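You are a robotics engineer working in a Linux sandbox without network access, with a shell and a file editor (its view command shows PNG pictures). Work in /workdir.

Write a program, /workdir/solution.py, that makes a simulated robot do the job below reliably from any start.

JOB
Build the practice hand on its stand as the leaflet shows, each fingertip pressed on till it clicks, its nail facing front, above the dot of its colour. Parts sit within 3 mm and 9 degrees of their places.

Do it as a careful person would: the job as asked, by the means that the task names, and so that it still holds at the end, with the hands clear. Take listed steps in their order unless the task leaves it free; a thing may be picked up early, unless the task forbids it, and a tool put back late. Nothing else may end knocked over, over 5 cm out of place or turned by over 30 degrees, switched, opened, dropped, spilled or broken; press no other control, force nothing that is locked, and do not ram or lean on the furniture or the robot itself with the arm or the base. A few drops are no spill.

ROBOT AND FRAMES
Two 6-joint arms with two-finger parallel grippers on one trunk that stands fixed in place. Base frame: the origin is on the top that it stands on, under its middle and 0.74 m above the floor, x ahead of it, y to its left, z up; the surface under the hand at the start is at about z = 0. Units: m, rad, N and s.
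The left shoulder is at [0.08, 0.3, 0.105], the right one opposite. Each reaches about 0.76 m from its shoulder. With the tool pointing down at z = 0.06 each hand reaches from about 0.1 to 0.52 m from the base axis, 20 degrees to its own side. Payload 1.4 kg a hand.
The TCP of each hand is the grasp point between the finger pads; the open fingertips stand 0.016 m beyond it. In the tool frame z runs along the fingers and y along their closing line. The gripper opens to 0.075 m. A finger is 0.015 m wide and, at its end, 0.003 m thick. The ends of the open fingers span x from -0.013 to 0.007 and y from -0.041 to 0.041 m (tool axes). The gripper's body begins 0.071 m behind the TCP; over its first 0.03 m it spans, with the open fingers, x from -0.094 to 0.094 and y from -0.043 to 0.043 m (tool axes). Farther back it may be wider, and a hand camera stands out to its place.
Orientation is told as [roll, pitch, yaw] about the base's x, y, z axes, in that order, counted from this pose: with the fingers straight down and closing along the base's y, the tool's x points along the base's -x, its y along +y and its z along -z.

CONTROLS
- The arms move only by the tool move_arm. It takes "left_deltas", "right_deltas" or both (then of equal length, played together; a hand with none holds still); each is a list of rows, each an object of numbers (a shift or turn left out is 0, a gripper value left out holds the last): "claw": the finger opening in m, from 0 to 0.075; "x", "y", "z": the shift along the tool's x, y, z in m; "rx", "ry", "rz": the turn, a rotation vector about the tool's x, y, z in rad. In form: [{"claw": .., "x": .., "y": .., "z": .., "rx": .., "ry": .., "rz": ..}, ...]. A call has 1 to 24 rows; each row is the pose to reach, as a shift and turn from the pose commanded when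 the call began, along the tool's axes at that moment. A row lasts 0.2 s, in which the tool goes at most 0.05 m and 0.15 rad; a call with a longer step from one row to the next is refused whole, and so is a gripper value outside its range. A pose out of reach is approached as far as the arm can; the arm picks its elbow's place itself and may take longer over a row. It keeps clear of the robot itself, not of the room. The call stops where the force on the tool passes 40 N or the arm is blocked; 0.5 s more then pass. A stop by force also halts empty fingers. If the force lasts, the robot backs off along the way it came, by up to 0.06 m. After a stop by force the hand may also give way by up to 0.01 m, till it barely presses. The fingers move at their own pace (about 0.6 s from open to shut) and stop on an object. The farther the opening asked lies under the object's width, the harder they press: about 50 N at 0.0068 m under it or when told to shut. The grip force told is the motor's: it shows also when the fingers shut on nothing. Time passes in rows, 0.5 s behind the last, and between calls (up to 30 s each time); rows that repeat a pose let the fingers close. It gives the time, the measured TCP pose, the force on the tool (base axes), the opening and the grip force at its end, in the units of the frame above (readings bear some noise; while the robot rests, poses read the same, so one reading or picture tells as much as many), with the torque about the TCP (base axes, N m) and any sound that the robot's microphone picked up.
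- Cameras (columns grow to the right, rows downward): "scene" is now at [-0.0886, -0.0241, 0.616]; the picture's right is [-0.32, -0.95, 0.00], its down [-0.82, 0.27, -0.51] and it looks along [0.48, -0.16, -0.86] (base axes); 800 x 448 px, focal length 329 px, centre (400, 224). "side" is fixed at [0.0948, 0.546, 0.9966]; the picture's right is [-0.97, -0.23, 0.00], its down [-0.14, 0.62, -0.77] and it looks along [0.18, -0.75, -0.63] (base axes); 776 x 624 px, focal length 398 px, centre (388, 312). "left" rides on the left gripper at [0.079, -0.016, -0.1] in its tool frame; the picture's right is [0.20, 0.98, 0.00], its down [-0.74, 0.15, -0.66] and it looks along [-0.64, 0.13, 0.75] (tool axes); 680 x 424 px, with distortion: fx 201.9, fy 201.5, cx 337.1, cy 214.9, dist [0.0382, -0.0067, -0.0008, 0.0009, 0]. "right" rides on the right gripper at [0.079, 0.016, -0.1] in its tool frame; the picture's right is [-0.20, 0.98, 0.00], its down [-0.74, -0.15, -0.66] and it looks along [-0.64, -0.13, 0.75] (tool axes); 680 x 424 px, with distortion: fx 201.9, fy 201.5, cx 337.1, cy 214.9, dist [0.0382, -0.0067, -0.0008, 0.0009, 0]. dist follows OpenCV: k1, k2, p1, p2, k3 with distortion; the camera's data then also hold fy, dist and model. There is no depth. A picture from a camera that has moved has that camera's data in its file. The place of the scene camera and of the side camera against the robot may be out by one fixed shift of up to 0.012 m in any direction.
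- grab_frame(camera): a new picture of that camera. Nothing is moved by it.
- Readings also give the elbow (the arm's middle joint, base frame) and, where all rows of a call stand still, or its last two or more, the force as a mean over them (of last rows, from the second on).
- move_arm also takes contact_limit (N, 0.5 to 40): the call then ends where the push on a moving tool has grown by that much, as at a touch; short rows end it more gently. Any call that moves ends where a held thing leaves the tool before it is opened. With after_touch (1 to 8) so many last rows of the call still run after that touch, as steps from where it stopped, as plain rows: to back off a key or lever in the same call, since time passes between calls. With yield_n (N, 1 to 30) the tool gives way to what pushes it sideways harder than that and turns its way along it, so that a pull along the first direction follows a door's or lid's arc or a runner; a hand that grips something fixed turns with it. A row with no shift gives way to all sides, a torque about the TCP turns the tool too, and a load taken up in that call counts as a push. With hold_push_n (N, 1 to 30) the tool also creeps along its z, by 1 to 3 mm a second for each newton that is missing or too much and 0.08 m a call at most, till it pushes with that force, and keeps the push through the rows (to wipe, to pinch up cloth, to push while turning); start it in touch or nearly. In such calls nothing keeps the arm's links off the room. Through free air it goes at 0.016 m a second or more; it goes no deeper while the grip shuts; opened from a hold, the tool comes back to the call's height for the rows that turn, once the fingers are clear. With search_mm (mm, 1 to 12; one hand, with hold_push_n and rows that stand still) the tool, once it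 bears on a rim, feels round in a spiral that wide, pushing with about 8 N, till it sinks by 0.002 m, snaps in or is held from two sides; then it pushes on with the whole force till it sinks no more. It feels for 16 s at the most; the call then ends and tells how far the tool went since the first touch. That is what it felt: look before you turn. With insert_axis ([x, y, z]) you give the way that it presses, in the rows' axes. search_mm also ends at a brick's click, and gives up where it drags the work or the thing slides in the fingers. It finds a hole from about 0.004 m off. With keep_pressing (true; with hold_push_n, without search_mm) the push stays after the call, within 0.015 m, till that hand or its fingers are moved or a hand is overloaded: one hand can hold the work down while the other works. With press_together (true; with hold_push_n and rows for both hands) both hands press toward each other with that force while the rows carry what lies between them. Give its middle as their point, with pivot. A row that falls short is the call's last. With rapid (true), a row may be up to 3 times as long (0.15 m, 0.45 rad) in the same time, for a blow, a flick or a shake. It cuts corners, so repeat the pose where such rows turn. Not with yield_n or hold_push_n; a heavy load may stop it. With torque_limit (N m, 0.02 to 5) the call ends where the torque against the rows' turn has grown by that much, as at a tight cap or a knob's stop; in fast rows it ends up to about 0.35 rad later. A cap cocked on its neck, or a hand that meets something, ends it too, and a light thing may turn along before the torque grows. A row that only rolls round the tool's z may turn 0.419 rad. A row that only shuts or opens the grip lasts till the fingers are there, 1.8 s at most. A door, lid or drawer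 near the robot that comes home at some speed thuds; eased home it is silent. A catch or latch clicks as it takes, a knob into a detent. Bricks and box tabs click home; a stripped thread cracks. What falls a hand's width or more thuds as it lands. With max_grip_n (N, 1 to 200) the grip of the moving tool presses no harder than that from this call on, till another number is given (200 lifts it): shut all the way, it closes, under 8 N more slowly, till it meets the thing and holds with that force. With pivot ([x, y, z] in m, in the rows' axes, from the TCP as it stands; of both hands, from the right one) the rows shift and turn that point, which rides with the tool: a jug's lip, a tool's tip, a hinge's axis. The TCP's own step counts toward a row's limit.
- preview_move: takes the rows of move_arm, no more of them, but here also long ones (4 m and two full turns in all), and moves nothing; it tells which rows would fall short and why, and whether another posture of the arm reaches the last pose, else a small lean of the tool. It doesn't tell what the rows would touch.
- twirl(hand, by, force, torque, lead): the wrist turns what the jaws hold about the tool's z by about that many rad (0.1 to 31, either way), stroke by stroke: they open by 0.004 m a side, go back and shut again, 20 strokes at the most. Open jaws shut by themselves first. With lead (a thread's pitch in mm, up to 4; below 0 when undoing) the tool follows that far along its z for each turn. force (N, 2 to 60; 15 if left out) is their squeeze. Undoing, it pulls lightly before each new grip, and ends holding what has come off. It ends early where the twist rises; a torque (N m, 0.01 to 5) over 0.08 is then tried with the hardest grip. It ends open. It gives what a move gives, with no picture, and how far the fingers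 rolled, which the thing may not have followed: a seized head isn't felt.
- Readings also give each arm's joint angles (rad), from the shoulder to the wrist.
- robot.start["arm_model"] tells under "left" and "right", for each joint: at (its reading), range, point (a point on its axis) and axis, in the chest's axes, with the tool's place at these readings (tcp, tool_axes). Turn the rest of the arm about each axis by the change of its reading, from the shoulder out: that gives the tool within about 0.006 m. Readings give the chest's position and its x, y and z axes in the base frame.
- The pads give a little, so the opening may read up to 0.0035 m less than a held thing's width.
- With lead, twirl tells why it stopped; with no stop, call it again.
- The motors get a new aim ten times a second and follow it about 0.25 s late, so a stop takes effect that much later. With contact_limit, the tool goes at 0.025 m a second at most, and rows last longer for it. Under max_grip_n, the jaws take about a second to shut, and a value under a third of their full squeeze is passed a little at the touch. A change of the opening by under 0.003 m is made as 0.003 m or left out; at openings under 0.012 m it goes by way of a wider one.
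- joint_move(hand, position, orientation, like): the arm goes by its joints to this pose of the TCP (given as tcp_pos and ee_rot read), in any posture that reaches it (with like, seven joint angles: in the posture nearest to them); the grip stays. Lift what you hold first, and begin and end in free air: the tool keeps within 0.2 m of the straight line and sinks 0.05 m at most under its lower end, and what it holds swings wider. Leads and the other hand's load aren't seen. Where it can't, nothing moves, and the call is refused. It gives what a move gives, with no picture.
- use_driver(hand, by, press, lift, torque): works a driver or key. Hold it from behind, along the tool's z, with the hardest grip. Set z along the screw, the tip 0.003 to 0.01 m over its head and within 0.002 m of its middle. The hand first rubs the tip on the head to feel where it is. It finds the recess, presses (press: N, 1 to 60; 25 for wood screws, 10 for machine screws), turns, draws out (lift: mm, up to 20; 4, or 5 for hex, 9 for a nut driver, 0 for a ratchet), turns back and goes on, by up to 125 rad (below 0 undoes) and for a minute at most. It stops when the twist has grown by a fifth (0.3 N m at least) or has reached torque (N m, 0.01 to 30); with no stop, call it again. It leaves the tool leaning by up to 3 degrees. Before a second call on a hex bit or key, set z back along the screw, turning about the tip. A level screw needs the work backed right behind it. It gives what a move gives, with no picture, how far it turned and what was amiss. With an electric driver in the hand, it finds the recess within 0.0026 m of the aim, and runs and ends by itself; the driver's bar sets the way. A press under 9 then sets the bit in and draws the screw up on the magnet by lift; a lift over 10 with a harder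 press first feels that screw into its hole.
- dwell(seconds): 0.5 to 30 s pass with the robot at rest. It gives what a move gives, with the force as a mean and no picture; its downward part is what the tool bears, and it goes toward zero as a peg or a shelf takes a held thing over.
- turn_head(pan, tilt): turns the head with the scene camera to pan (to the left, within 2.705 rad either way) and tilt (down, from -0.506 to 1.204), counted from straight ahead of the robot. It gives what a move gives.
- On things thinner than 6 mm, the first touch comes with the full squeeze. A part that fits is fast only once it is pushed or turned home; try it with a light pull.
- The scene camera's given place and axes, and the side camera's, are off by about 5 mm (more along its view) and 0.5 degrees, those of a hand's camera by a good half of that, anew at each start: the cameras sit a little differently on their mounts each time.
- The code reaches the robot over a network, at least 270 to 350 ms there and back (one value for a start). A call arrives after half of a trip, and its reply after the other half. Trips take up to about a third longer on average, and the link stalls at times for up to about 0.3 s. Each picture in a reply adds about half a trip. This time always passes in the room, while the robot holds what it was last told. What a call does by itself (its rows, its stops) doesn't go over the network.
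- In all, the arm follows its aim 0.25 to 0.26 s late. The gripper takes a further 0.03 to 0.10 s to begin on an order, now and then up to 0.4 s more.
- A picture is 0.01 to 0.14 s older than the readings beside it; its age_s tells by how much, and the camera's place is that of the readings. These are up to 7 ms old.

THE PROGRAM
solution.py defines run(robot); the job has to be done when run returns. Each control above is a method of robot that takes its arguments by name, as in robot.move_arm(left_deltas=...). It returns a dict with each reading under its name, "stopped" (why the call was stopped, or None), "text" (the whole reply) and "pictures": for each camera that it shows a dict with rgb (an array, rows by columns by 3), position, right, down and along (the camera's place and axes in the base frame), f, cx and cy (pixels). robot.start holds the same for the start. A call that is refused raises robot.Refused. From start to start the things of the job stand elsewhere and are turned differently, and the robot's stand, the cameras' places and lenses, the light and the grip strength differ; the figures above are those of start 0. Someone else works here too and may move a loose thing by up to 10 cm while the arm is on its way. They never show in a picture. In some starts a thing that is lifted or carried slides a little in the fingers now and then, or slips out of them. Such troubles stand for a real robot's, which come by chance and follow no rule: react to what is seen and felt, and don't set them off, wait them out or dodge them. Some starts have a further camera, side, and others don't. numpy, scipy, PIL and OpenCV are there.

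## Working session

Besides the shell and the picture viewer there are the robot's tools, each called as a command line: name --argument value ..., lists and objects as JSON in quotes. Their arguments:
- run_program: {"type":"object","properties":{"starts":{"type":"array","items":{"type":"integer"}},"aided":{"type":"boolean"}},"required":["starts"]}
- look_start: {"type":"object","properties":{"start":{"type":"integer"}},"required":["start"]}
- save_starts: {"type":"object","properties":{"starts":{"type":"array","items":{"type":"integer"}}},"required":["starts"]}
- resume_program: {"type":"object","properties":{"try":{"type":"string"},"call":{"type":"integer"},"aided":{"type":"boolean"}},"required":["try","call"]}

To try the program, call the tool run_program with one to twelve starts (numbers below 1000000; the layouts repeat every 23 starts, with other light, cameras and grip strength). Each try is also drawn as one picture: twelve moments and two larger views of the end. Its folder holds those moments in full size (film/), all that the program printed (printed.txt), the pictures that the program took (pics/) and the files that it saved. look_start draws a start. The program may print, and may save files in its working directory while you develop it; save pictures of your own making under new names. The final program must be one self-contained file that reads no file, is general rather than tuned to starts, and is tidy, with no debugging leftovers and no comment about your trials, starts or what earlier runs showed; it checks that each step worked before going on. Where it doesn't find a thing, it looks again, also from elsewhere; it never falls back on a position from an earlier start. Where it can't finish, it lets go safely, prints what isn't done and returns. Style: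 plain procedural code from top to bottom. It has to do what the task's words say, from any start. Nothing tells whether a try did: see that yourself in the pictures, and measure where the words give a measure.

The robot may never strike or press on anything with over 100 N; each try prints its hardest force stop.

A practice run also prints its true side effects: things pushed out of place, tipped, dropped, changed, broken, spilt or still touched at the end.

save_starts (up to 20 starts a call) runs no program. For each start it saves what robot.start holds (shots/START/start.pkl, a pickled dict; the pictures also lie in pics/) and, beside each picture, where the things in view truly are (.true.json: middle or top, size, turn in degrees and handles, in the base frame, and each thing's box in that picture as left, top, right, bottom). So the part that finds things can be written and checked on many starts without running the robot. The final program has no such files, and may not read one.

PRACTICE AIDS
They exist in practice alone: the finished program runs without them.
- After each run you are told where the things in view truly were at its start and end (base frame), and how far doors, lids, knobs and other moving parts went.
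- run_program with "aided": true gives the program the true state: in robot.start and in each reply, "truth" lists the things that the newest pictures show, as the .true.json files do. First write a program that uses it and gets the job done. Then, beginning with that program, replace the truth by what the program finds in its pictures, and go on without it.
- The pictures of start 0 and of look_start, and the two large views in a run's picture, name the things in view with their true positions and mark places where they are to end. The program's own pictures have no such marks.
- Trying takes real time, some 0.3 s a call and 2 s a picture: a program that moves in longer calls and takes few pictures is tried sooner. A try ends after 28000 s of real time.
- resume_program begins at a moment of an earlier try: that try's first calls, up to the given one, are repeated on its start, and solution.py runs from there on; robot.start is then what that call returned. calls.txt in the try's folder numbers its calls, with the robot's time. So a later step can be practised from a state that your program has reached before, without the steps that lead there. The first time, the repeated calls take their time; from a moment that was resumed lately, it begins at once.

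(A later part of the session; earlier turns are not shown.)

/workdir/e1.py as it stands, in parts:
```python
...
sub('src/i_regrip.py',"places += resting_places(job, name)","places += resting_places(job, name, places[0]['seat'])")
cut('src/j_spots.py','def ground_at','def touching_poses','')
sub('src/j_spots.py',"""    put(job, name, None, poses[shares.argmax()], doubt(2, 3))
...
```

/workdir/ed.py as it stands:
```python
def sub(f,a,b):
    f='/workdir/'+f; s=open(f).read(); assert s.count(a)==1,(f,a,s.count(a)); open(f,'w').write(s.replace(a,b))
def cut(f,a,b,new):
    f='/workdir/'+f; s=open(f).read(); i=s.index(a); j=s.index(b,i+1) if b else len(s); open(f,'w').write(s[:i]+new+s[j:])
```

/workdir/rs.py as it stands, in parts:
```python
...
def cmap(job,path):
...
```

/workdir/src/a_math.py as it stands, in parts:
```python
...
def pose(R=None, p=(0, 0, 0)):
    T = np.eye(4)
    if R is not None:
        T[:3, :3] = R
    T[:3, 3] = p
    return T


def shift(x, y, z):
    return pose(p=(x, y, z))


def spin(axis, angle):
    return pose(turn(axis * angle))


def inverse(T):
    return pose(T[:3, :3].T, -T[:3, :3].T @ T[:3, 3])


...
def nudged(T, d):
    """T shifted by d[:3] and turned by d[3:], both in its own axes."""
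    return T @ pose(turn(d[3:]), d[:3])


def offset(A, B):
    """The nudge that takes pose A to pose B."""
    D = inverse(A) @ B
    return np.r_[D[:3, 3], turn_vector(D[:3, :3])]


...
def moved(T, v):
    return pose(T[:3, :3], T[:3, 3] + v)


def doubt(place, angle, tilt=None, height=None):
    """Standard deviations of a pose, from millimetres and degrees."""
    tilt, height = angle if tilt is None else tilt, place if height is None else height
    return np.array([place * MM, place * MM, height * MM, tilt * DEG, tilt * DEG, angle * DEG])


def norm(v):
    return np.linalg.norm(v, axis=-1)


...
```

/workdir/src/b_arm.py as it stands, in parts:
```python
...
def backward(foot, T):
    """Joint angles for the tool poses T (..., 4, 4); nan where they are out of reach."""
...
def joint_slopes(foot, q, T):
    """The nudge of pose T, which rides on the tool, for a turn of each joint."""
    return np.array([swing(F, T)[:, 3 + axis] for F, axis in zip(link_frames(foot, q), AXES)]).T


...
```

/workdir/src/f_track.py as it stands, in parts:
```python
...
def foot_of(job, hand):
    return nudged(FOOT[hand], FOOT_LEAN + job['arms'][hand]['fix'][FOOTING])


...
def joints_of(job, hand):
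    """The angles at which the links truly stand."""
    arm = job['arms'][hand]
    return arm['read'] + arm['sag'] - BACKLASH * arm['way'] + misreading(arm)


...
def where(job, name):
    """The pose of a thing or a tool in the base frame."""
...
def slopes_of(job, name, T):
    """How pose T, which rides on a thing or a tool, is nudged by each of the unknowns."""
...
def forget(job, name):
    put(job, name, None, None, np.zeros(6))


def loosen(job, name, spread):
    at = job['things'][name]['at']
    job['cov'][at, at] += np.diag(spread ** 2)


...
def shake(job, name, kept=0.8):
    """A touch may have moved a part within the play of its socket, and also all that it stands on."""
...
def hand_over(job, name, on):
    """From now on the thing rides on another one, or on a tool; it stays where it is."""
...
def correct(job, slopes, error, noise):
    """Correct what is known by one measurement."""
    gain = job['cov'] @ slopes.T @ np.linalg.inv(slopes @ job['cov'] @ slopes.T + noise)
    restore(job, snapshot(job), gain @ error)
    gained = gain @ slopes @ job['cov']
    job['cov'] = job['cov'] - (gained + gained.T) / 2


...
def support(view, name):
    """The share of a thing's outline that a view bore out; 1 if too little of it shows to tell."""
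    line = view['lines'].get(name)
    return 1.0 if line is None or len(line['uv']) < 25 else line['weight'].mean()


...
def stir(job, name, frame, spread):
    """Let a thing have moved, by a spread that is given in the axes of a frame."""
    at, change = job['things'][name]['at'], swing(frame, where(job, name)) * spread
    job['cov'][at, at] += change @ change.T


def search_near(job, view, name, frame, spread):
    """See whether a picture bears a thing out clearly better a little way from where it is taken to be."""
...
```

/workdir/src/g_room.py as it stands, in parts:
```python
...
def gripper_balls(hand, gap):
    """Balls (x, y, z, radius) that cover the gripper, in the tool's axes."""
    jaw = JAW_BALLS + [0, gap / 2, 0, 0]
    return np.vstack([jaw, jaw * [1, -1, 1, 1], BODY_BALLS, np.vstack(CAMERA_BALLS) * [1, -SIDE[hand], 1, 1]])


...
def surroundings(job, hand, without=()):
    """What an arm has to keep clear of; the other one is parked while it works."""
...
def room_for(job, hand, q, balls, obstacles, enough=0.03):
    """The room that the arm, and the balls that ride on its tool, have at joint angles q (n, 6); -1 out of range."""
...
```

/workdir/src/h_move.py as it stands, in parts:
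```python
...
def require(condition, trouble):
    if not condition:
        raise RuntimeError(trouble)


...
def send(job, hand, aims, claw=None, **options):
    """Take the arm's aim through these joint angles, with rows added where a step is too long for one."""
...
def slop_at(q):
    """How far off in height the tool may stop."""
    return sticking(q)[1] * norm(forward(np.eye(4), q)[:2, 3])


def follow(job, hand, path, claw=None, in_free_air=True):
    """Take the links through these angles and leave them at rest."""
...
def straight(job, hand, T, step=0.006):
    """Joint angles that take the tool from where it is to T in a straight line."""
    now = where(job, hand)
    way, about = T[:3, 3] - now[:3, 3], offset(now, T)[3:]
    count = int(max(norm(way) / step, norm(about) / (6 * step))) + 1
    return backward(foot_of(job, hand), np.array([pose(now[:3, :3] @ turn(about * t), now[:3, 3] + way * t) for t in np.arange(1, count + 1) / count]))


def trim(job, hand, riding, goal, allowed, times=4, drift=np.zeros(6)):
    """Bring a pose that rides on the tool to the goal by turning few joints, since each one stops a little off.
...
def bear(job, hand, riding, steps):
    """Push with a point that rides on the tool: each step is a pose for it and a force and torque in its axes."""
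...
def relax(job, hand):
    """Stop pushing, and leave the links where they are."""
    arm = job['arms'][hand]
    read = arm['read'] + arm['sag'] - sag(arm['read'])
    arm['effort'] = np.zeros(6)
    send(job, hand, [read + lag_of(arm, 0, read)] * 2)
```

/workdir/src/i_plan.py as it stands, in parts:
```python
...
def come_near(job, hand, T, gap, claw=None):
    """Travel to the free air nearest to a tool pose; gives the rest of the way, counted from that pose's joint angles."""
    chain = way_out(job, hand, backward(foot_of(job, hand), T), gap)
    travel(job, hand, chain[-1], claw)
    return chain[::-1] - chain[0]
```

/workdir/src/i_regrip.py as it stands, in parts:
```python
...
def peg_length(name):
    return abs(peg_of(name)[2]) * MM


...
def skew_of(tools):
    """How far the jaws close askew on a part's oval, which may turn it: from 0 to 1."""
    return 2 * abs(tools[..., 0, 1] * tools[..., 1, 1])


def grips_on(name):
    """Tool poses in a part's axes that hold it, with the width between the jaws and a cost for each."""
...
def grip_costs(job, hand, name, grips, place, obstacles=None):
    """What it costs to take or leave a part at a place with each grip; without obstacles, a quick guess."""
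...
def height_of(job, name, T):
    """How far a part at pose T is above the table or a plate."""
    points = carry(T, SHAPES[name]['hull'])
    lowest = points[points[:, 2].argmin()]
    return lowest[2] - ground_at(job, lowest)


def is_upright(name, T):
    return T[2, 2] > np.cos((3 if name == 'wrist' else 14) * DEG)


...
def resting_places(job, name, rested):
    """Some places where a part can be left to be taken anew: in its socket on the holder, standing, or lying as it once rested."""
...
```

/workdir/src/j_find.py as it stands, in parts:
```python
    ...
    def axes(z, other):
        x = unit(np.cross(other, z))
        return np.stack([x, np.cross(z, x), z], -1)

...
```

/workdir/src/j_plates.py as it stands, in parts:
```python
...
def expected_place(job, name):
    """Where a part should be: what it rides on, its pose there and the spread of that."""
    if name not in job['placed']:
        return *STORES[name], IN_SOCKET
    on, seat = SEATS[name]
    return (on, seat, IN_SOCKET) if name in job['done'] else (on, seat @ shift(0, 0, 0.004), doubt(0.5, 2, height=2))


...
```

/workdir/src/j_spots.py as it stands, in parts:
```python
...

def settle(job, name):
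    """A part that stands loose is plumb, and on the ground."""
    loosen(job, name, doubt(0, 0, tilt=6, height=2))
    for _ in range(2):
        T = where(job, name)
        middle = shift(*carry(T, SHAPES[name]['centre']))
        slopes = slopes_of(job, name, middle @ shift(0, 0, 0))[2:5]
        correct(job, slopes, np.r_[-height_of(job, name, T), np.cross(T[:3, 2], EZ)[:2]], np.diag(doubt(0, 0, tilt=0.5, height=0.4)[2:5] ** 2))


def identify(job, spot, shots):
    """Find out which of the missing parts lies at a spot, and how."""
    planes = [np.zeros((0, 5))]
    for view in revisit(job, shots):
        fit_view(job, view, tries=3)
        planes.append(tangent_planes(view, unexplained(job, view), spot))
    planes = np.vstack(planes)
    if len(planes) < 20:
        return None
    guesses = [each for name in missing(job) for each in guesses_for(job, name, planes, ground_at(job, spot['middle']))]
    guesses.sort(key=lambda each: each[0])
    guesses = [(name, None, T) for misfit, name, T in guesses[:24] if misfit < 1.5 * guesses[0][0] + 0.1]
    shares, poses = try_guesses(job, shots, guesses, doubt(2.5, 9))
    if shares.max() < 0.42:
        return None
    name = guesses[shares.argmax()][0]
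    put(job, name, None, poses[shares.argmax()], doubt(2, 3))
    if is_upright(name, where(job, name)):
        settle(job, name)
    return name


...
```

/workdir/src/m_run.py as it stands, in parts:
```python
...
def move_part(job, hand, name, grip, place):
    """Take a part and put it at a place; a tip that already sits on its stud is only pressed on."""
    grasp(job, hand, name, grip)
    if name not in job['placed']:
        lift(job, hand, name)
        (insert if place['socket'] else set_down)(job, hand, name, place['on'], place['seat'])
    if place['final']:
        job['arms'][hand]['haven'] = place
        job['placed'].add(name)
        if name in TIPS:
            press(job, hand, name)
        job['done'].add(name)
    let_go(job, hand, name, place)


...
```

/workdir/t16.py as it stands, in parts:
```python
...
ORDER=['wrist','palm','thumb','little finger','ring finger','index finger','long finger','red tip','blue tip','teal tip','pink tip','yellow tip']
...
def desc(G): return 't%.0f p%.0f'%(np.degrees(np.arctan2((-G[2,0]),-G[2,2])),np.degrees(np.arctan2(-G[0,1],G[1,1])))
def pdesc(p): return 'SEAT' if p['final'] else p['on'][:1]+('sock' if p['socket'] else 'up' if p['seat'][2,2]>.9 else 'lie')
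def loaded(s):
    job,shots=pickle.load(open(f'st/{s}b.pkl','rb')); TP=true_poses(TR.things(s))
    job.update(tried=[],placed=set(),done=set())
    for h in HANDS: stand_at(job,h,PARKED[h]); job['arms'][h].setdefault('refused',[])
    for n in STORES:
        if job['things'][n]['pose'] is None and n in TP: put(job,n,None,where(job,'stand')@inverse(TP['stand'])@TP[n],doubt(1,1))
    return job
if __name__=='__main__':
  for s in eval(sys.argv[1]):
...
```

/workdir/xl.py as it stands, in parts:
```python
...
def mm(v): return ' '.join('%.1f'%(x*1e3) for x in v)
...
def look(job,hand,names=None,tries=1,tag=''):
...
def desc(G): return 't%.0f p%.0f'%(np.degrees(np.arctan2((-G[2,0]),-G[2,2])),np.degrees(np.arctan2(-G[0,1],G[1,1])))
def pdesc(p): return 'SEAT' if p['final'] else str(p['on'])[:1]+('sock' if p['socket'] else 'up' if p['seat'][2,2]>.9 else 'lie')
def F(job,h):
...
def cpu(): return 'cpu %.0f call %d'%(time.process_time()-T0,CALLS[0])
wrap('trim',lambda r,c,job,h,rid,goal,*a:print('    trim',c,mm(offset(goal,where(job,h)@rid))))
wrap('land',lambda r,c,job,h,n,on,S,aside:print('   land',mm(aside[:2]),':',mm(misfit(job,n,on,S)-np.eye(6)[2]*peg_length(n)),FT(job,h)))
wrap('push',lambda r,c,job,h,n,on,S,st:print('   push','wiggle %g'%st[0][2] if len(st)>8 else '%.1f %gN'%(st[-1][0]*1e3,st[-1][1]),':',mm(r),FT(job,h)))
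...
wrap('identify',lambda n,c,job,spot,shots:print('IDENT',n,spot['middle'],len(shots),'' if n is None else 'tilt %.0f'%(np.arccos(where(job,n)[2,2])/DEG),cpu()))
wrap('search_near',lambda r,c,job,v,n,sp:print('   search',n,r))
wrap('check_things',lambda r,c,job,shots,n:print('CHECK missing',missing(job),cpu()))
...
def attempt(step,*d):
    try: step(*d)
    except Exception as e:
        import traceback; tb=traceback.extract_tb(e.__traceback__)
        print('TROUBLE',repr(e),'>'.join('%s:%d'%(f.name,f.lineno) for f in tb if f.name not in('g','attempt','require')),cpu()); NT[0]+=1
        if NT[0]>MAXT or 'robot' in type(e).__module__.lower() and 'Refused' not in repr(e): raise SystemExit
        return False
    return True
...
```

```bash
cd /workdir && cat > src/k_hands.py <<'EOF'


# ---------------------------------------------------------------- taking a part

def in_jaws(job, hand, name, spread):
    """Let a held part have moved in the jaws, by millimetres and milliradians in the tool's axes."""
    stir(job, name, where(job, hand), np.array(spread) * MM)


def make_sure(job, hand, name):
    """Look, and make sure that a thing is where it is taken to be, or at least near by."""
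    view, root = look(job, hand), name
    while job['things'][root]['on'] is not None:
        root = job['things'][root]['on']
    spread = doubt(5, 3, 0.05, 0.1) if root in PLATES else doubt(3, 12, 0.5, 0.2)
    if support(view, root) < 0.45 and search_near(job, view, root, shift(*where(job, root)[:3, 3]), spread):
        view = look(job, hand)
    require(min(support(view, root), support(view, name) + 0.1) > 0.25, f'the {name} is not where it was')


def check_hold(job, hand, name):
    """Look, and make sure that a part is still in the jaws; find it anew if it has slid in them."""
    view, arm = look(job, hand), job['arms'][hand]
    require(arm['gap'] > 0.008, f'the {name} has left the jaws')
    if support(view, name) < max(0.35, 0.87 * arm['support']) and search_near(job, view, name, where(job, hand), SLIDE):
        view = look(job, hand)
    arm['support'] = support(view, name)


SLIDE = np.array([4, 0.1, 4, 8, 70, 8]) * MM


def grasp(job, hand, name, grip):
    """Close the jaws on a part."""
    arm, claw = job['arms'][hand], min(grip['width'] + 2 * SLACK, 0.075)

    def tool(back):
        return where(job, name) @ grip['tool'] @ shift(0, 0, -back)

    rest = come_near(job, hand, tool(BACK_OFF), claw, claw)
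    make_sure(job, hand, name)
    follow(job, hand, backward(foot_of(job, hand), tool(BACK_OFF)) + rest)
    make_sure(job, hand, name)
    trim(job, hand, np.eye(4), tool(BACK_OFF), np.array([1.5, 0.7, 3, 25, 25, 25]) * MM, 2)
    follow(job, hand, straight(job, hand, tool(0)))
    look(job, hand)
    trim(job, hand, np.eye(4), tool(0), np.array([0.9, 0.6, 1.2, 15, 20, 20]) * MM, 3)
    send(job, hand, [arm['aim']], claw=0, max_grip_n=7)
    send(job, hand, [arm['aim']] * 2, claw=0, max_grip_n=200)
    if abs(arm['gap'] - grip['width']) > 0.005:
        back_away(job, hand, claw)
        require(False, f'the jaws did not close on the {name}')
    thing = job['things'][name]
    arm.update(holds=name, clicks=job['clicks'], grip=grip,
               haven=dict(on=thing['on'], seat=thing['pose'], socket=thing['on'] is not None, final=False, cost=0))
    hand_over(job, name, hand)
    in_jaws(job, hand, name, (0.4, 1.0, 0.4, 25, 15, 25))
    loosen(job, name, doubt(0, 8 * skew_of(grip['tool']) * (name in TIPS), 0))
    arm['support'] = support(look(job, hand), name)


def lift(job, hand, name):
    height = peg_length(name) + 0.006 + 2 * slop_at(joints_of(job, hand))
    follow(job, hand, straight(job, hand, moved(where(job, hand), height * EZ), 0.003))
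    in_jaws(job, hand, name, (0.3, 0.3, 0.3, 10, 15, 10))
    check_hold(job, hand, name)


def back_away(job, hand, claw):
    """Open the jaws and draw back."""
    arm = job['arms'][hand]
    relax(job, hand)
    send(job, hand, [arm['aim']] * 2, claw=claw)
    follow(job, hand, straight(job, hand, where(job, hand) @ shift(0, 0, -BACK_OFF), 0.005))


# ---------------------------------------------------------------- putting a part in its place

def carry_over(job, hand, name, on, seat, depth):
    """Bring the held part to a little above the mouth of a place."""
    gap = job['arms'][hand]['gap']

    def tool(above):
        return shift(0, 0, above) @ where(job, on) @ seat @ inverse(job['things'][name]['pose'])

    height = depth + 0.004 + 2.5 * slop_at(backward(foot_of(job, hand), tool(0)))
    require(np.isfinite(height), f'the place is out of reach as the gripper now holds the {name}')
    rest = come_near(job, hand, tool(height), gap)
    in_jaws(job, hand, name, (0.2, 0.1, 0.2, 4, 6, 4))
    if on is not None:
        make_sure(job, hand, on)
    check_hold(job, hand, name)
    room = room_for(job, hand, backward(foot_of(job, hand), tool(0)[None]), gripper_balls(hand, gap), surroundings(job, hand))
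    require(room > -0.0015, f'there is no room for the gripper as it now holds the {name}')
    follow(job, hand, backward(foot_of(job, hand), tool(height)) + rest)


def lead_of(name, seat):
    """The point with which a part comes down on a seat, with level axes, in the part's axes."""
    up = seat[2, :3]
    return pose(seat[:3, :3].T, (SHAPES[name]['hull'] @ up).min() * up)


def misfit(job, name, on, seat):
    """How far a part's leading end is from where it ends up, in the axes of what it goes on."""
    return offset(where(job, on) @ seat @ lead_of(name, seat), where(job, name) @ lead_of(name, seat))


def land(job, hand, name, on, seat, depth, play, aside=np.zeros(3)):
    """Hover over a place and lower the part to its mouth by the shoulder alone, which leaves the other joints still."""
    lead, slop = lead_of(name, seat), slop_at(joints_of(job, hand))
    for height in 0.0015 + slop * np.array([2.5, 1.8]):
        look(job, hand)
        goal = shift(*aside) @ where(job, on) @ seat @ lead @ shift(0, 0, depth + height)
        sinking = joint_slopes(foot_of(job, hand), joints_of(job, hand), goal) @ SHOULDER
        lever, allowed = -sinking[2], np.array([play, play, 0.0005 + slop, 0.012, 0.012, 0.02])
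        drift = sinking / lever * [1, 1, 0, 1, 1, 1]
        trim(job, hand, job['things'][name]['pose'] @ lead, nudged(goal, -(height + 0.001) * drift), allowed, drift=drift)
    now = misfit(job, name, on, seat)
    require(norm(now[3:5]) < 4 * DEG and job['arms'][hand]['gap'] > 0.008, f'the {name} is not held level over its place')
    for _ in range(2):
        q, turn_by = joints_of(job, hand), (now[2] - depth) / lever + max(0.004 / lever, 3 * lever / STIFFNESS[1])
        follow(job, hand, np.linspace(q, q + SHOULDER * turn_by, int(abs(turn_by) * lever / 0.004) + 2)[1:], in_free_air=False)
        now = misfit(job, name, on, seat)
        if now[2] < depth + 0.001:
            break
    return now[2]


def set_down(job, hand, name, on, seat):
    """Stand or lay the held part on the table or a holder's top."""
    seat = moved(seat, -height_of(job, name, where(job, on) @ seat) * EZ)
    carry_over(job, hand, name, on, seat, 0)
    require(land(job, hand, name, on, seat, 0, 0.002) < 0.006, f'the {name} does not come down')


def slant_for(name):
    """A plumb push on a tip beside the wrist would tip the hand over: the share of it to add towards the wrist."""
    return -0.26 * (name == 'red tip')


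def push(job, hand, name, on, seat, steps):
    """Push a held part down as it is now turned: each step is a height, a downward force, two sideways forces and a twist."""
    lead, slant = lead_of(name, seat), slant_for(name) * (on in FINGERS)
    end = where(job, on) @ seat @ lead @ spin(EZ, misfit(job, name, on, seat)[5])
    bear(job, hand, job['things'][name]['pose'] @ lead,
         [(end @ shift(0, 0, height), np.array([x + slant * down, y, -down, 0, 0, twist])) for height, down, x, y, twist in steps])
    return misfit(job, name, on, seat)


def slide_home(job, hand, name, on, seat, enough):
    """Ease a part from the mouth of its socket down towards its seat, wiggling where it catches; gives the height left."""
    now, wiggles = misfit(job, name, on, seat), [1.5, 2.5, 3.5, 5]
    while now[2] > enough and norm(now[:2]) < 0.004:
        before, low = now[2], max(now[2] - 0.005, -0.002)
        now = push(job, hand, name, on, seat, [((before + low) / 2, 1, 0, 0, 0)] + [(low, 2, 0, 0, 0)] * 2)
        if now[2] > max(enough, before - 0.0012):
            if not wiggles:
                break
            force, low = wiggles.pop(0), now[2] - 0.003
            rounds = np.repeat([0, 180, 90, 270, 45, 225, 135, 315], 2) * DEG
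            wiggle = [(low, 3, force * np.cos(t), force * np.sin(t), 0.1 * force * np.sin(2 * t + 1)) for t in rounds]
            now = push(job, hand, name, on, seat, wiggle + [(low, 3, 0, 0, 0)] * 2)
    return now[2]


def insert(job, hand, name, on, seat):
    """Put the held part into its socket, or a tip over its stud; where it misses, try beside that and turned."""
    depth, enough = peg_length(name), 0.006 if on in FINGERS else 0.0012
    tries = np.mgrid[-3:4, -1:2, -3:4].reshape(3, -1).T
    tries = tries[norm(tries * [1, 2.1, 1.05 if name in FINGERS else 2.3]).argsort()]
    for k, (ahead, across, twist) in enumerate([tries[0], *tries[:15]]):
        if k % 4 == 0:
            carry_over(job, hand, name, on, seat, depth)
        turned, closing = seat @ spin(EZ, 6.5 * twist * DEG), where(job, hand)[:3, 1] * [1, 1, 0]
        aside = 0.0014 * ahead * np.cross(EZ, closing) + 0.0011 * across * closing
        if land(job, hand, name, on, turned, depth, 0.00035, aside) < depth - 0.0015 and slide_home(job, hand, name, on, turned, enough) < enough:
            return
        relax(job, hand)
        shake(job, on)
        in_jaws(job, hand, name, (0.3, 0.1, 0.3, 5, 15, 5))
        above = shift(0, 0, depth + 0.003 + 2.5 * slop_at(joints_of(job, hand)))
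        follow(job, hand, straight(job, hand, above @ where(job, on) @ turned @ inverse(job['things'][name]['pose'])))
    require(False, f'the {name} does not go in')


def bring(job, hand, name, place):
    (insert if place['socket'] else set_down)(job, hand, name, place['on'], place['seat'])


def press(job, hand, name):
    """Press a tip on till it clicks, and push back sideways as the hand begins to lean."""
    (on, seat), clicks = SEATS[name], job['arms'][hand]['clicks']
    now, side = misfit(job, name, on, seat), np.zeros(2)
    for force in np.arange(5, 33, 1.5):
        if job['clicks'] == clicks:
            astray = now[:2] + 0.0005 * slant_for(name) * force * EX[:2]
            side = np.clip(side - 250 * astray, -0.25 * force, 0.25 * force)
            now = push(job, hand, name, on, seat, [(now[2] - 0.002, force, *side, 0)] * 3)
    require(job['clicks'] > clicks, f'the {name} does not click')


def let_go(job, hand, name, place):
    """Leave the held part at its place."""
    arm = job['arms'][hand]
    if place['socket']:
        put(job, name, *(expected_place(job, name) if place['final'] else (place['on'], place['seat'], IN_SOCKET)))
        shake(job, place['on'])
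    else:
        hand_over(job, name, None)
        loosen(job, name, doubt(1.5, 4))
        settle(job, name)
    arm['holds'] = None
    back_away(job, hand, arm['gap'] + 0.0008 + 2 * (LEEWAY if place['final'] else SLACK))
    make_sure(job, hand, name)


def put_aside(job, hand, name):
    """Bring the held part back to where it came from, or else to a free place; gives the place."""
    arm = job['arms'][hand]
    came_from, obstacles = where(job, arm['haven']['on']) @ arm['haven']['seat'], surroundings(job, hand)
    grip = dict(tool=inverse(job['things'][name]['pose'])[None], width=np.array([arm['gap']]))
    places = [arm['haven']] + resting_places(job, name, came_from)
    costs = np.array([place['cost'] + grip_costs(job, hand, name, grip, place, obstacles)[0] for place in places])
    for k in costs.argsort()[:3]:
        if arm['gap'] > 0.008 and np.isfinite(costs[k]) and attempt(bring, job, hand, name, places[k]):
            return places[k]
    if arm['gap'] > 0.008:
        job['things'][name]['pose'] = inverse(arm['grip']['tool'])
        T = shift(0, 0, 0.004 + peg_length(name) * arm['haven']['socket']) @ came_from @ arm['grip']['tool']
        follow(job, hand, come_near(job, hand, T, arm['gap']) + backward(foot_of(job, hand), T))
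    return dict(arm['haven'], socket=False)


def put_back(job, hand):
    """Get rid of a part that has not got home; a tip that has not clicked stays on its stud."""
    arm = job['arms'][hand]
    name, place = arm['holds'], arm['haven']
    if arm['gap'] > 0.008 and not place['final']:
        attempt(lift, job, hand, name)
        place = put_aside(job, hand, name)
    if arm['gap'] > 0.008:
        attempt(let_go, job, hand, name, place)
    else:
        forget(job, name)
        arm['holds'] = None
EOF
cat > e2.py <<'EOF'
from ed import *
cut('src/j_spots.py','def settle','def identify','''def settle(job, name):
    """A loose part rests on the ground, and is plumb if it stands."""
    rows = slice(2, 5 if is_upright(name, where(job, name)) else 3)
    loosen(job, name, doubt(0, 0, tilt=6) * (rows.stop == 5))
    for _ in range(2):
        T = where(job, name)
        error = np.r_[0, 0, -height_of(job, name, T), np.cross(T[:3, 2], EZ)]
        correct(job, slopes_of(job, name, shift(*T[:3, 3]))[rows], error[rows], np.diag(doubt(0.5, 0.6)[rows] ** 2))


''')
sub('src/m_run.py',"""    grasp(job, hand, name, grip)
""","""    job['tried'].append((name, grip['tool']))
    grasp(job, hand, name, grip)
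""")
sub('src/m_run.py',"(insert if place['socket'] else set_down)(job, hand, name, place['on'], place['seat'])","bring(job, hand, name, place)")
sub('xl.py',"lambda r,c,job,h,rid,goal,*a:","lambda r,c,job,h,rid,goal,*a,**k:")
sub('xl.py',"lambda r,c,job,h,n,on,S,aside:print('   land',mm(aside[:2]),':',mm(misfit(job,n,on,S)-np.eye(6)[2]*peg_length(n))","lambda r,c,job,h,n,on,S,depth,play,aside=np.zeros(3):print('   land',mm(aside[:2]),':',mm(misfit(job,n,on,S)-np.eye(6)[2]*depth)")
sub('xl.py',"lambda r,c,job,v,n,sp:","lambda r,c,job,v,n,fr,sp:")
sub('t16.py',"else p['on'][:1]+(","else str(p['on'])[:1]+(")
EOF
python3 e2.py; export OMP_NUM_THREADS=1 OPENBLAS_NUM_THREADS=1; (python3 t16.py '[0,1,2,3,4,5,6,7,9,10,11]' > o1 2>&1 &  python3 t16.py '[12,13,14,15,16,17,18,19,21,22]' > o2 2>&1; wait); cat o1 o2
```

```text
0 17s
   palm: L t45 p-0 Nup > R t20 p-0 SEAT 6.1 0s
   blue tip: R t15 p-0 Nup > L t45 p180 SEAT 6.7 2s
   teal tip: R t10 p-0 Nup > L t50 p180 SEAT 6.1 2s
   pink tip: R t5 p-0 Nup > L t45 p180 SEAT 5.9 2s
   yellow tip: R t15 p-0 Nup > L t45 p180 SEAT 6.8 2s
1 32s
   thumb (loose 88): R t90 p105 Nlie > L t55 p90 Nup > L t20 p180 SEAT 16.0 16s
   teal tip: R t-0 p-0 Nup > L t25 p-90 SEAT 6.1 3s
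   pink tip: R t-0 p180 Nup > R t25 p90 SEAT 5.9 2s
2 14s

3 17s
   palm: L t5 p-0 psock > R t40 p-0 SEAT 4.6 1s
   thumb (loose 88): R t70 p-135 Nlie > L t80 p-150 SEAT 9.6 4s
   teal tip (loose 92): R t50 p-90 Nup > R t40 p-0 SEAT 8.1 2s
   yellow tip (loose 92): R t55 p-90 Nup > R t40 p-0 SEAT 8.2 2s
4 13s
   wrist (loose 94): L t90 p90 Nlie > L t55 p90 SEAT 8.6 1s
   yellow tip (loose 91): R t55 p-75 Nup > R t35 p-0 SEAT 9.5 2s
5 16s
   thumb (loose 90): R t55 p-135 Nlie > L t70 p-135 SEAT 9.3 3s
   blue tip: R t5 p-0 Nup > R t25 p-90 SEAT 6.1 2s
   teal tip: R t10 p-0 Nup > L t45 p180 SEAT 6.8 2s
   pink tip (loose 92): R t70 p-90 Nlie > R t50 p-90 SEAT 10.1 2s
   yellow tip (loose 92): R t60 p-90 SEAT 4.5 0s
6 26s
   palm: L t-10 p-0 psock > R t30 p-0 SEAT 5.1 1s
   blue tip: R t5 p-0 Nup > L t55 p180 SEAT 7.6 4s
   teal tip: R t10 p-0 Nup > L t55 p180 SEAT 6.7 6s
   pink tip (loose 91): R t-80 p90 Nlie > L t70 p-90 SEAT 12.8 3s
   yellow tip: R t10 p-0 Nup > L t55 p180 SEAT 7.3 5s
7 13s
   palm: R t35 p180 Nup > R t15 p-0 SEAT 6.4 1s
9 14s
   wrist (loose 95): R t-60 p90 Nlie > R t60 p-90 SEAT 9.0 1s
10 20s
   blue tip: R t10 p-0 Nup > L t45 p-90 SEAT 6.6 3s
   teal tip: R t20 p-0 Nup > L t45 p-90 SEAT 7.0 3s
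   pink tip (loose 91): R t90 p-90 Nlie > L t60 p-90 SEAT 12.2 2s
   yellow tip: R t-10 p90 Nup > L t45 p-90 SEAT 7.1 2s
11 18s
   red tip: R t-0 p180 Nup > R t25 p-0 SEAT 5.3 2s
   teal tip (loose 92): R t-110 p90 Nlie > L t70 p-90 SEAT 14.3 4s
   pink tip: R t25 p15 SEAT 5.9 1s
   yellow tip: R t45 p90 SEAT 3.2 1s
12 13s
   palm: R t45 p180 Nup > R t10 p180 Nup > R t20 p-0 SEAT 12.1 1s
   yellow tip: R t35 p-0 SEAT 3.2 1s
13 22s
   thumb (loose 89): R t55 p-165 Nup > R t20 p180 SEAT 8.9 3s
   blue tip: R t45 p-0 SEAT 3.0 1s
   teal tip: R t40 p-0 SEAT 3.1 1s
   yellow tip (loose 89): R t55 p-75 Nup > R t40 p-0 SEAT 11.1 9s
14 27s
   palm (loose 0): R t25 p-0 Nup > R t5 p180 SEAT 6.3 0s
   red tip: R t-25 p-0 SEAT 3.9 1s
   blue tip: R t-25 p-0 SEAT 5.2 1s
   teal tip (loose 91): R t90 p-105 Nlie > R t55 p-90 Nup > R t45 p180 SEAT 17.0 12s
   pink tip: R t-0 p-0 Nup > R t25 p90 SEAT 5.9 2s
   yellow tip: R t-0 p-0 Nup > R t30 p90 SEAT 5.9 2s
15 16s
   palm: NONE 1s
   blue tip: R t25 p15 SEAT 5.4 1s
   yellow tip: R t5 p-90 Nup > R t40 p-0 SEAT 6.1 2s
16 16s
   wrist (loose 94): NONE 2s
   teal tip: R t10 p-90 Nup > R t30 p180 SEAT 5.3 3s
   pink tip: R t25 p-165 SEAT 5.2 1s
17 35s
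   thumb (loose 89): L t-60 p-105 Nlie > L t-55 p-105 Nup > R t20 p180 SEAT 19.9 20s
   blue tip (loose 82): R t-90 p105 Nlie > R t50 p-90 SEAT 15.2 5s
   teal tip: R t25 p-165 SEAT 5.6 1s
   pink tip: R t45 p-90 SEAT 3.7 1s
   yellow tip (loose 92): R t70 p-90 SEAT 4.8 0s
18 13s
   palm: R t55 p180 Nup > R t20 p180 Nup > R t15 p-0 SEAT 11.5 1s
   red tip (loose 88): L t100 p-90 SEAT 6.2 1s
19 17s
   red tip: R t10 p-0 Nup > L t45 p180 SEAT 5.8 3s
   blue tip: R t5 p-0 Nup > R t25 p-90 SEAT 5.9 2s
   teal tip: R t5 p-0 Nup > R t40 p-90 SEAT 6.6 1s
   pink tip: R t5 p-0 Nup > R t40 p-90 SEAT 6.8 2s
   yellow tip: R t5 p-0 Nup > R t45 p-90 SEAT 6.6 2s
21 18s
   thumb (loose 0): L t45 p105 fsock > R t20 p-0 SEAT 5.6 3s
   teal tip: L t50 p90 SEAT 5.2 1s
   pink tip: R t5 p-90 Nup > R t30 p180 SEAT 5.3 3s
22 32s
   teal tip (loose 92): R t-90 p75 Nlie > R t50 p-90 Nup > R t25 p180 SEAT 17.9 19s
   pink tip: R t10 p-90 Nup > R t25 p180 SEAT 5.1 2s
```

```bash
cd /workdir && python3 lg.py 34 | cut -c1-900; python3 lg.py 35 | cut -c1-700; cat t27.py
```

```text
## 034_start0 miss[wrist, thumb]; ID wrist 4/8; ID thumb 4/1; wrist R t15 p180 0.5; palm L t-15 p-0 psock > L t35 p180 6.2; palm L t35 p180 0.7; thumb R t20 p180 0.9; little R t35 p90 1.0; ring R t25 p165 1.7; index R t35 p90 0.9; long R t35 p-15 1.9; red R t15 p-0 1.5 e6.0/5.9 snap 15.5N(1,1); blue R t5 p-0 pup > L t45 p180 5.9; blue L t45 p180 2.9 L2 S! 
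   TROUBLE RuntimeError('a pose is out of reach') work:103>build:79>move_part:82>move_part:61>insert:170>slide_home:151>push:141>bear:112 cpu 68 call 474
   miss[little finger, blue tip]; miss[little finger, blue tip]; ID blue tip 4/1; ID little finger 4/89; little R t90 p-105 flie > R t45 p-105 fsock > R t35 p-30 15.7; little R t90 p-105 flie > R t45 p-105 fsock > R t35 p-30 17.1; little R t45 p-105 fsock > R t35 p-30 9.4; little R t35 p-30 2.5; blue L t45 p180 3.7 S! 
   TROUBLE RuntimeError('a pose is out of reach') work:103>build:79>move_part:82>move_part:61>insert:164>carry_over:89>follow:67 cpu 115 call 704
   TROUBLE RuntimeError('a pose is out of reach') lift:62>follow:67 cpu 115 call 704
   miss[blue tip]; miss[blue tip]; ID blue tip 4/1; blue L t45 p180 4.2 S! 
   TROUBLE RuntimeError('a pose is out of reach') work:103>build:79>move_part:82>move_part:61>insert:175>follow:67 cpu 131 call 793
   miss[blue tip]; miss[blue tip]; ID blue tip 4/2; blue L t45 p180 5.0 L3 W1 e6.0/6.2 snap 23N(-2,0); teal R t5 p-0 pup > L t45 p180 5.8; teal L t45 p180 2.8 L2 e5.7/5.4 snap 18.5N(1,1); pink R t5 p-0 pup > L t35 p180 5.4; pink L t35 p180 2.3 L2 e5.9/6.1 snap 20N(2,1); yellow R t5 p-0 pup > L t45 p180 6.1; yellow L t45 p180 3.1 L2 e5.0/5.3 snap 20N(2,0); miss[blue tip]
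   TROUBLE RuntimeError('a part is no longer in its place') work:106 cpu 184 call 1205
   miss[blue tip]; miss[blue tip]; ID None 4
   TROUBLE RuntimeError('the blue tip cannot be found or reached') work:103>build:83 cpu 195 call 1250
   END cpu 195 call 1250
## 034_start1 miss[thumb]; ID None 4; ID thumb 4/89; wrist L t5 p-0 0.6; palm L t5 p-0 0.9; thumb R t90 p-90 flie > R t50 p-90 fsock > R t25 p-0 12.4; thumb R t50 p-90 fsock > R t25 p-0 6.4; thumb R t25 p-0 1.2 L2; little R t30 p90 0.8; ring R t30 p90 1.4; index R t30 p90 0.7; long R t30 p90 1.8; red L t30 p-0 2.6 e5.5/6.1 snap 23N(-0,-0); blue R t20 p90 2.8 e5.5/5.4 snap 23N(-0,-1); teal R t30 p45 5.9 e5.9/5.7 snap 20N(-1,-1); pink R t30 p30 5.4 L3 W1 e5.7/5.7 snap 18.5N(-0,-1); yellow R t30 p90 2.6 e5.5/5.6 snap 20N(-1,-1); miss[index finger, pink tip]
   TROUBLE RuntimeError('a part is no longer in its place') work:106 cpu 92 call 635
   miss[index finger, long finger, ring finger, pink tip, yellow tip, teal tip]; miss[index finger, pink tip]; ID None 4; ID None 4
   TROUBLE RuntimeError('the index finger cannot be found or reached') work:103>build:83 cpu 110 call 701
   miss[index finger, ring finger, pink tip, teal tip]; miss[index finger, ring finger, pink tip, teal tip]; ID None 4; ID None 4; ID None 4
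   TROUBLE RuntimeError('the ring finger, index finger cannot be found or reached') work:103>build:83 cpu 140 call 779
   miss[index finger, long finger, ring finger, pink tip, yellow tip, teal tip]; miss[index finger, long finger, ring finger, pink tip, yellow tip, teal tip]; ID None 4; ID None 4
   TROUBLE RuntimeError('the ring finger, index finger, long finger cannot be found or reached') work:103>build:83 cpu 163 call 847
   miss[index finger, long finger, ring finger, pink tip, yellow tip, teal tip]; miss[index finger, long finger, ring finger, pink tip, yellow tip, teal tip]; ID None 4
   ! call 896 move_arm stopped in row 20 (right hand): the force on the tool passed its limit at 40 N (the readings are from after the stop); the commanded pose is now the measured one ['stopped in row 2
   TROUBLE RuntimeError('the move was stopped (stopped in row 20 (right hand): the force on the tool passed its limit at 40 N (the readings are from after the stop); the commanded pose is now the measured one)') travel:91>go_to:99>follow:76>send:56 cpu 178 call 8
   ID None 3; ID None 4
   TROUBLE RuntimeError('the ring finger, index finger, long finger cannot be found or reached') work:103>build:83 cpu 187 call 919
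   END cpu 187 call 919
## 034_start3 miss[thumb, yellow tip, teal tip]; ID yellow tip 4/92; ID teal tip 4/91; ID thumb 4/89; wrist R t20 p180 0.5; palm L t5 p-0 psock > R t35 p-0 4.5; palm R t35 p-0 0.7; thumb R t55 p-135 plie > L t50 p-135 8.3; thumb L t70 p-135 3.5 L2; little R t30 p-0 0.9; ring R t25 p-0 0.8; index R t25 p-0 0.6; long R t35 p-0 1.0; red R t15 p-0 1.3 e5.7/5.9 snap 23N(3,1); blue R t40 p-0 2.9 e5.9/6.2 snap 15.5N(-1,1); teal R t50 p-75 7.1 S! e6.0/5.8 snap 20N(-2,0); pink R t30 p-0 2.2 W1 e5.6/5.7 snap 20N(-1,1); yellow R t70 p-90 plie > L t55 p-90 9.8; yellow L t55 p-90 3.8 e5.1/5.8 snap 24.5N(0,1); miss[]; BUILT
   END cpu 95 call 715
## 034_start4 miss[wrist, thumb, yellow tip]; ID wrist 4/94; ID thumb 4/0; ID yellow tip 4/92; wrist L t-60 p-90 plie > R t55 p90 8.5; wrist R t55 p90 2.5; palm L t55 p-0 1.1 L2; thumb R t20 p180 0.8; little R t30 p-0 0.9; ring R t20 p-0 0.8; index R t25 p-0 0.6; long R t30 p-0 0.9; red R t10 p-0 1.2 e6.0/6.4 snap 18.5N(2,0); blue R t35 p-0 2.6 e5.7/5.8 snap 18.5N(-2,-0); teal R t35 p-0 2.7 e5.9/5.8 snap 14N(-1,-0); pink R t25 p-0 2.0 e5.7/5.6 snap 18.5N(-0,-1); yellow R t55 p-90 pup > R t35 p-0 8.7; yellow R t35 p-0 2.8 e5.9/5.9 snap 18.5N(-1,0); miss[]; BUILT
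   END cpu 93 call 633
## 035_start5 miss[thumb, pink tip, yellow tip]; ID thumb 4/89; ID None 4; ID yellow tip 4/92; ID pink tip 4/91; wrist R t15 p180 0.5 L4; palm R t15 p180 1.5; thumb R t55 p45 plie > L t55 p45 8.8 
   TROUBLE RuntimeError('there is no free way') work:104>build:80>move_part:82>move_part:59>grasp:39>travel:91>go_to:98 cpu 62 call 191
   TROUBLE RuntimeError('there is no free way') work:102>clear_hands:93>park:86>go_to:98 cpu 65 call 191
   TROUBLE RuntimeError('there is no free way') work:102>clear_hands:93>park:86>go_to:98 cpu 69 call 191
   TROUBLE RuntimeError('there is no free way') work:102>clear_hands:93>park:86>go_to:98 cpu 73 call 191
   TROUBLE RuntimeError('there is no free way') work:102>clear_hands:93>park:86>go_to:98 cpu 76 call 191
   TROUBLE RuntimeError('there is no free way') work:102>clear_hands:93>park:86>go_to:98 cpu 80 call 191
   END cpu 80 call 191
## 035_start6 miss[thumb, pink tip]; ID thumb 4/1; ID None 4; ID pink tip 4/92; wrist R t20 p180 0.5; palm L t-10 p-0 psock > R t25 p-0 5.1; palm R t25 p-0 0.7; thumb R t25 p-0 0.9; little R t30 p90 1.0; ring R t25 p165 1.3; index R t25 p-0 0.7; long R t30 p-0 1.2; red R t15 p-0 1.4 e4.4/5.3 snap 20N(3,1); blue R t10 p-0 pup > L t55 p180 7.4; blue L t55 p180 4.3 L8 e5.2/5.7 snap 24.5N(1,1); teal R t10 p-0 pup > L t50 p180 6.2; teal L t50 p180 3.0 L4 e5.4/5.7 snap 24.5N(1,1); pink R t-35 p90 fup > R t40 p-0 9.9 S!; pink R t45 p-0 3.0 e5.9/6.3 snap 20N(-1,0); yellow R t-0 p-0 pup > L t50 p180 6.7; yellow L t50 p180 3.7 L4 e5.6/5.5 snap 17N(0,1); miss[]; BUILT
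   END cpu 117 call 905
## 035_start7 miss[thumb]; ID thumb 4/0; wrist R t40 p180 0.7; palm NONE 
   TROUBLE RuntimeError('the palm cannot be found or reached') work:104>build:84 cpu 26 call 88
   miss[]; miss[]; palm NONE 
   TROUBLE RuntimeError('the palm cannot be found or reached') work:104>build:84 cpu 31 call 126
   miss[]; miss[]; palm NONE 
   TROUBLE RuntimeError('the palm cannot be found or reached') work:104>build:84 cpu 37 call 162
   miss[]; miss[]; palm NONE 
   TROUBLE RuntimeError('the palm cannot be found or reached') work:104>build:84 cpu 42 call 198
   miss[]; miss[]; palm NONE 
   TROUBLE RuntimeError('the palm cannot be found or reached') work:104>build:84 cpu 47 call 235
   miss[]; miss[]; palm NONE 
   TROUBLE RuntimeError('the palm cannot be found or reached') work:104>build:84 cpu 52 call 272
   END cpu 52 call 272
## 035_start9 miss[wrist, thumb]; ID wrist 4/94; ID thumb 4/1; wrist NONE 
   TROUBLE RuntimeError('the wrist cannot be found or reached') work:104>build:84 cpu 31 call 67
   miss[]; wrist NONE 
   TROUBLE RuntimeError('the wrist cannot be found or reached') work:104>build:84 cpu 35 call 99
   miss[]; wrist NONE 
   TROUBLE RuntimeError('the wrist cannot be found or reached') work:104>build:84 cpu 39 call 129
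   miss[]; wrist R t-60 p90 plie > R t50 p-90 8.4; wrist R t55 p-90 2.4 S!; palm R t40 p180 1.3; thumb R t15 p-15 1.7 
   TROUBLE RuntimeError('there is no free way') work:104>build:80>move_part:82>move_part:59>grasp:39>travel:91>go_to:98 cpu 53 call 255
   miss[]; miss[]; thumb R t15 p-15 1.7; little R t30 p-105 1.3; ring R t35 p-150 1.7; index R t20 p-90 0.8 L2; long R t30 p-90 2.4 L2; red L t45 p180 2.8 L4 e5.2/6.2 snap 18.5N(4,1); blue R t20 p-90 2.2 e5.7/5.7 snap 17N(0,2); teal R t20 p-90 3.4 e5.6/5.7 snap 20N(0,1); pink R t25 p-90 2.5 e5.3/5.4 snap 20N(1,2); yellow R t25 p-90 2.7 L2 e5.5/5.8 snap 14N(1,2); miss[]; BUILT
   END cpu 98 call 746
## 035_start10 miss[palm, thumb, pink tip]; ID palm 4/0; ID thumb 4/2; ID None 4; ID pink tip 4/92; wrist R t20 p180 1.2 W1; palm R t25 p-0 0.6; thumb R t15 p180 0.9 S!; little R t30 p-0 1.0; ring R t20 p180 0.9; index R t25 p-0 0.6; long R t30 p-0 1.0; red R t10 p-0 1.2 e4.7/5.7 snap 20N(0,0); blue R t5 p-0 pup > L t35 p-90 6.4; blue L t35 p-90 3.4 L7 W4 e5.5/6.0 snap 23N(-0,1); teal R t45 p30 6.3 L4 e5.6/5.9 32N(1,-1)
   TROUBLE RuntimeError('the teal tip does not click') work:104>build:80>move_part:82>move_part:67>press:89>press:190 cpu 88 call 621
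   miss[]; miss[]; teal L t40 p-90 4.9 e3.7/3.7 snap 20N(-1,0); pink R t55 p-75 pup > R t30 p-0 9.7 S! 
   TROUBLE RuntimeError('there is no room for the gripper as it now holds the pink tip') work:104>build:80>move_part:82>move_part:62>set_down:102>carry_over:88 cpu 102 call 715
   TROUBLE RuntimeError('there is no room for the gripper as it now holds the pink tip') set_down:102>carry_over:88 cpu 102 call 721
   TROUBLE RuntimeError('the pink tip cannot be put down') work:102>clear_hands:91>put_back:218 cpu 102 call 721
   TROUBLE RuntimeError('there is no room for the gripper as it now holds the pink tip') set_down:102>carry_over:88 cpu 102 call 725
   TROUBLE RuntimeError('the pink tip cannot be put down') work:102>clear_hands:91>put_back:218 cpu 102 call 725
   END cpu 102 call 725
## 035_start11 miss[wrist, thumb, teal tip]; ID thumb 4/1; ID wrist 4/8; ID None 4; ID teal tip 4/91; wrist L t10 p180 0.5; palm L t5 p180 0.9; thumb R t25 p180 1.0; little R t20 p180 0.8; ring R t20 p180 0.8 L3; index R t35 p165 1.1; long R t30 p180 1.0; red R t-0 p180 fup > R t20 p-0 4.9; red R t20 p-0 1.9 e6.0/6.0 snap 21.5N(1,-0); blue R t30 p90 3.1 e5.8/5.7 snap 17N(1,-2); teal R t-100 p90 flie > L t80 p-90 14.7; teal L t70 p-90 5.4 e5.9/6.5 12.5N(-2,0)
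   ! call 537 move_arm None ["left hand out of reach, approached as far as the arm can: row 1 (row 1: the arm would meet the robot's body; short by 0.003 m and 0.017 rad)"]
   TROUBLE RuntimeError('the move was stopped (it fell short)') work:104>build:80>move_part:82>move_part:67>press:89>press:189>push:142>bear:115>send:56 cpu 96 call 537
   miss[]; miss[]; teal R t35 p-0 2.2 e4.0/4.0 snap 23N(-2,0); pink R t25 p15 3.9 L2 e5.8/6.0 snap 15.5N(-0,-0); yellow R t45 p90 3.2 L2 W1 e5.7/5.8 snap 24.5N(-0,-2); miss[]; BUILT
   END cpu 114 call 753
## 035_start12 miss[thumb]
   TROUBLE RuntimeError('there is no free way') travel:91>go_to:98 cpu 27 call 40
   ID thumb 3/1
   ! call 53 move_arm None ["right hand out of reach, approached as far as the arm can: row 10 (row 10: the arm would meet the robot's body; short by 0.016 m and 0.07 rad)"]
   TROUBLE RuntimeError('the move was stopped (it fell short)') travel:91>go_to:99>follow:76>send:56 cpu 32 call 53
   wrist R t40 p180 0.7; palm NONE 
   TROUBLE RuntimeError('the palm cannot be found or reached') work:104>build:84 cpu 37 call 95
   miss[]; miss[]; palm NONE 
   TROUBLE RuntimeError('the palm cannot be found or reached') work:104>build:84 cpu 42 call 134
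   miss[]; miss[]; palm NONE 
   TROUBLE RuntimeError('the palm cannot be found or reached') work:104>build:84 cpu 47 call 172
   miss[]; miss[]; palm NONE 
   TROUBLE RuntimeError('the palm cannot be found or reached') work:104>build:84 cpu 52 call 208
   END cpu 52 call 208
## 035_start13 miss[thumb, yellow tip]; ID yellow tip 4/90; ID None 4; ID thumb 4/89; wrist R t20 p180 0.5 L4; palm L t55 p-0 1.7; thumb NONE; little R t30 p-0 0.9 
   TROUBLE RuntimeError('there is no free way') work:104>build:80>move_part:82>move_part:59>grasp:39>travel:90>park:86>go_to:98 cpu 55 call 198
   TROUBLE RuntimeError('there is no free way') work:102>clear_hands:93>park:86>go_to:98 cpu 60 call 198
   TROUBLE RuntimeError('there is no free way') work:102>clear_hands:93>park:86>go_to:98 cpu 64 call 198
   TROUBLE RuntimeError('there is no free way') work:102>clear_hands:93>park:86>go_to:98 cpu 69 call 198
   TROUBLE RuntimeError('there is no free way') work:102>clear_hands:93>park:86>go_to:98 cpu 73 call 198
   TROUBLE RuntimeError('there is no free way') work:102>clear_hands:93>park:86>go_to:98 cpu 78 call 198
   END cpu 78 call 198
exec(open('/workdir/rs.py').read())
for run,name,k in (('035_start7','palm',-1),('035_start12','palm',-1),('035_start9','wrist',1),('035_start13','thumb',-1)):
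    job,more=last_cp(run,k)
    grips=grips_on(name); on,seat=SEATS[name]
    print(run,name,where(job,name)[:3,3])
    for t,pl in (('now',dict(on=None,seat=where(job,name),final=False)),('goal',dict(on=on,seat=seat,final=True))):
        for h in HANDS:
            for obs in (None,surroundings(job,h,[name])):
                c=grip_costs(job,h,name,grips,pl,obs); ok=np.flatnonzero(np.isfinite(c))
                d={}
                for i in ok:
                    a,b=desc(grips['tool'][i]).split(); d.setdefault(b,set()).add(int(a[1:]))
                print('  ',t,h,obs is not None,len(ok),{k:(min(v),max(v)) for k,v in d.items()})
```

```bash
cd /workdir && cat > t27.py <<'EOF'
exec(open('/workdir/rs.py').read())
def feas(job,name,pl,t=''):
    grips=grips_on(name)
    for h in HANDS:
        for obs in (None,surroundings(job,h,[name])):
            c=grip_costs(job,h,name,grips,pl,obs); ok=np.flatnonzero(np.isfinite(c))
            d={}
            for i in ok:
                a,b=desc(grips['tool'][i]).split(); d.setdefault(b,set()).add(int(a[1:]))
            print('  ',t,h,obs is not None,len(ok),{k:(min(v),max(v)) for k,v in d.items()})
def both(job,name):
    on,seat=SEATS[name]; print(name,where(job,name)[:3,3])
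    feas(job,name,dict(on=None,seat=where(job,name),final=False,socket=False),'now'); feas(job,name,dict(on=on,seat=seat,final=True,socket=True),'goal')
if __name__=='__main__':
    for s,name in eval(sys.argv[1]):
        job=loaded(s)
        for n in ORDER[:ORDER.index(name)]: put(job,n,*SEATS[n],IN_SOCKET)
        both(job,name); cmap(job,'v/c%d.png'%s); print([len(resting_places(job,name,where(job,name))) for _ in range(3)])
EOF
export OMP_NUM_THREADS=1 OPENBLAS_NUM_THREADS=1; python3 t27.py '[(15,"palm"),(16,"wrist")]'; python3 -c "
import cv2,numpy as np
cv2.imwrite('v/a.png',np.hstack([cv2.imread('v/c15.png'),cv2.imread('v/c16.png')]))"
```

```text
palm [ 0.539 -0.508  0.024]
   now left False 0 {}
   now left True 0 {}
   now right False 52 {'p180': (25, 80)}
   now right True 50 {'p180': (25, 70)}
   goal left False 31 {'p-0': (50, 100)}
   goal left True 22 {'p-0': (50, 90)}
   goal right False 88 {'p-0': (0, 90)}
   goal right True 84 {'p-0': (0, 90)}
[2, 2, 2]
wrist [ 0.633 -0.325  0.02 ]
   now left False 0 {}
   now left True 0 {}
   now right False 0 {}
   now right True 0 {}
   goal left False 10 {'p90': (50, 60)}
   goal left True 10 {'p90': (50, 60)}
   goal right False 196 {'p180': (-5, 60), 'p90': (-30, 60), 'p-90': (-60, 30)}
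   goal right True 196 {'p180': (-5, 60), 'p90': (-30, 60), 'p-90': (-60, 30)}
[17, 26, 8]
```

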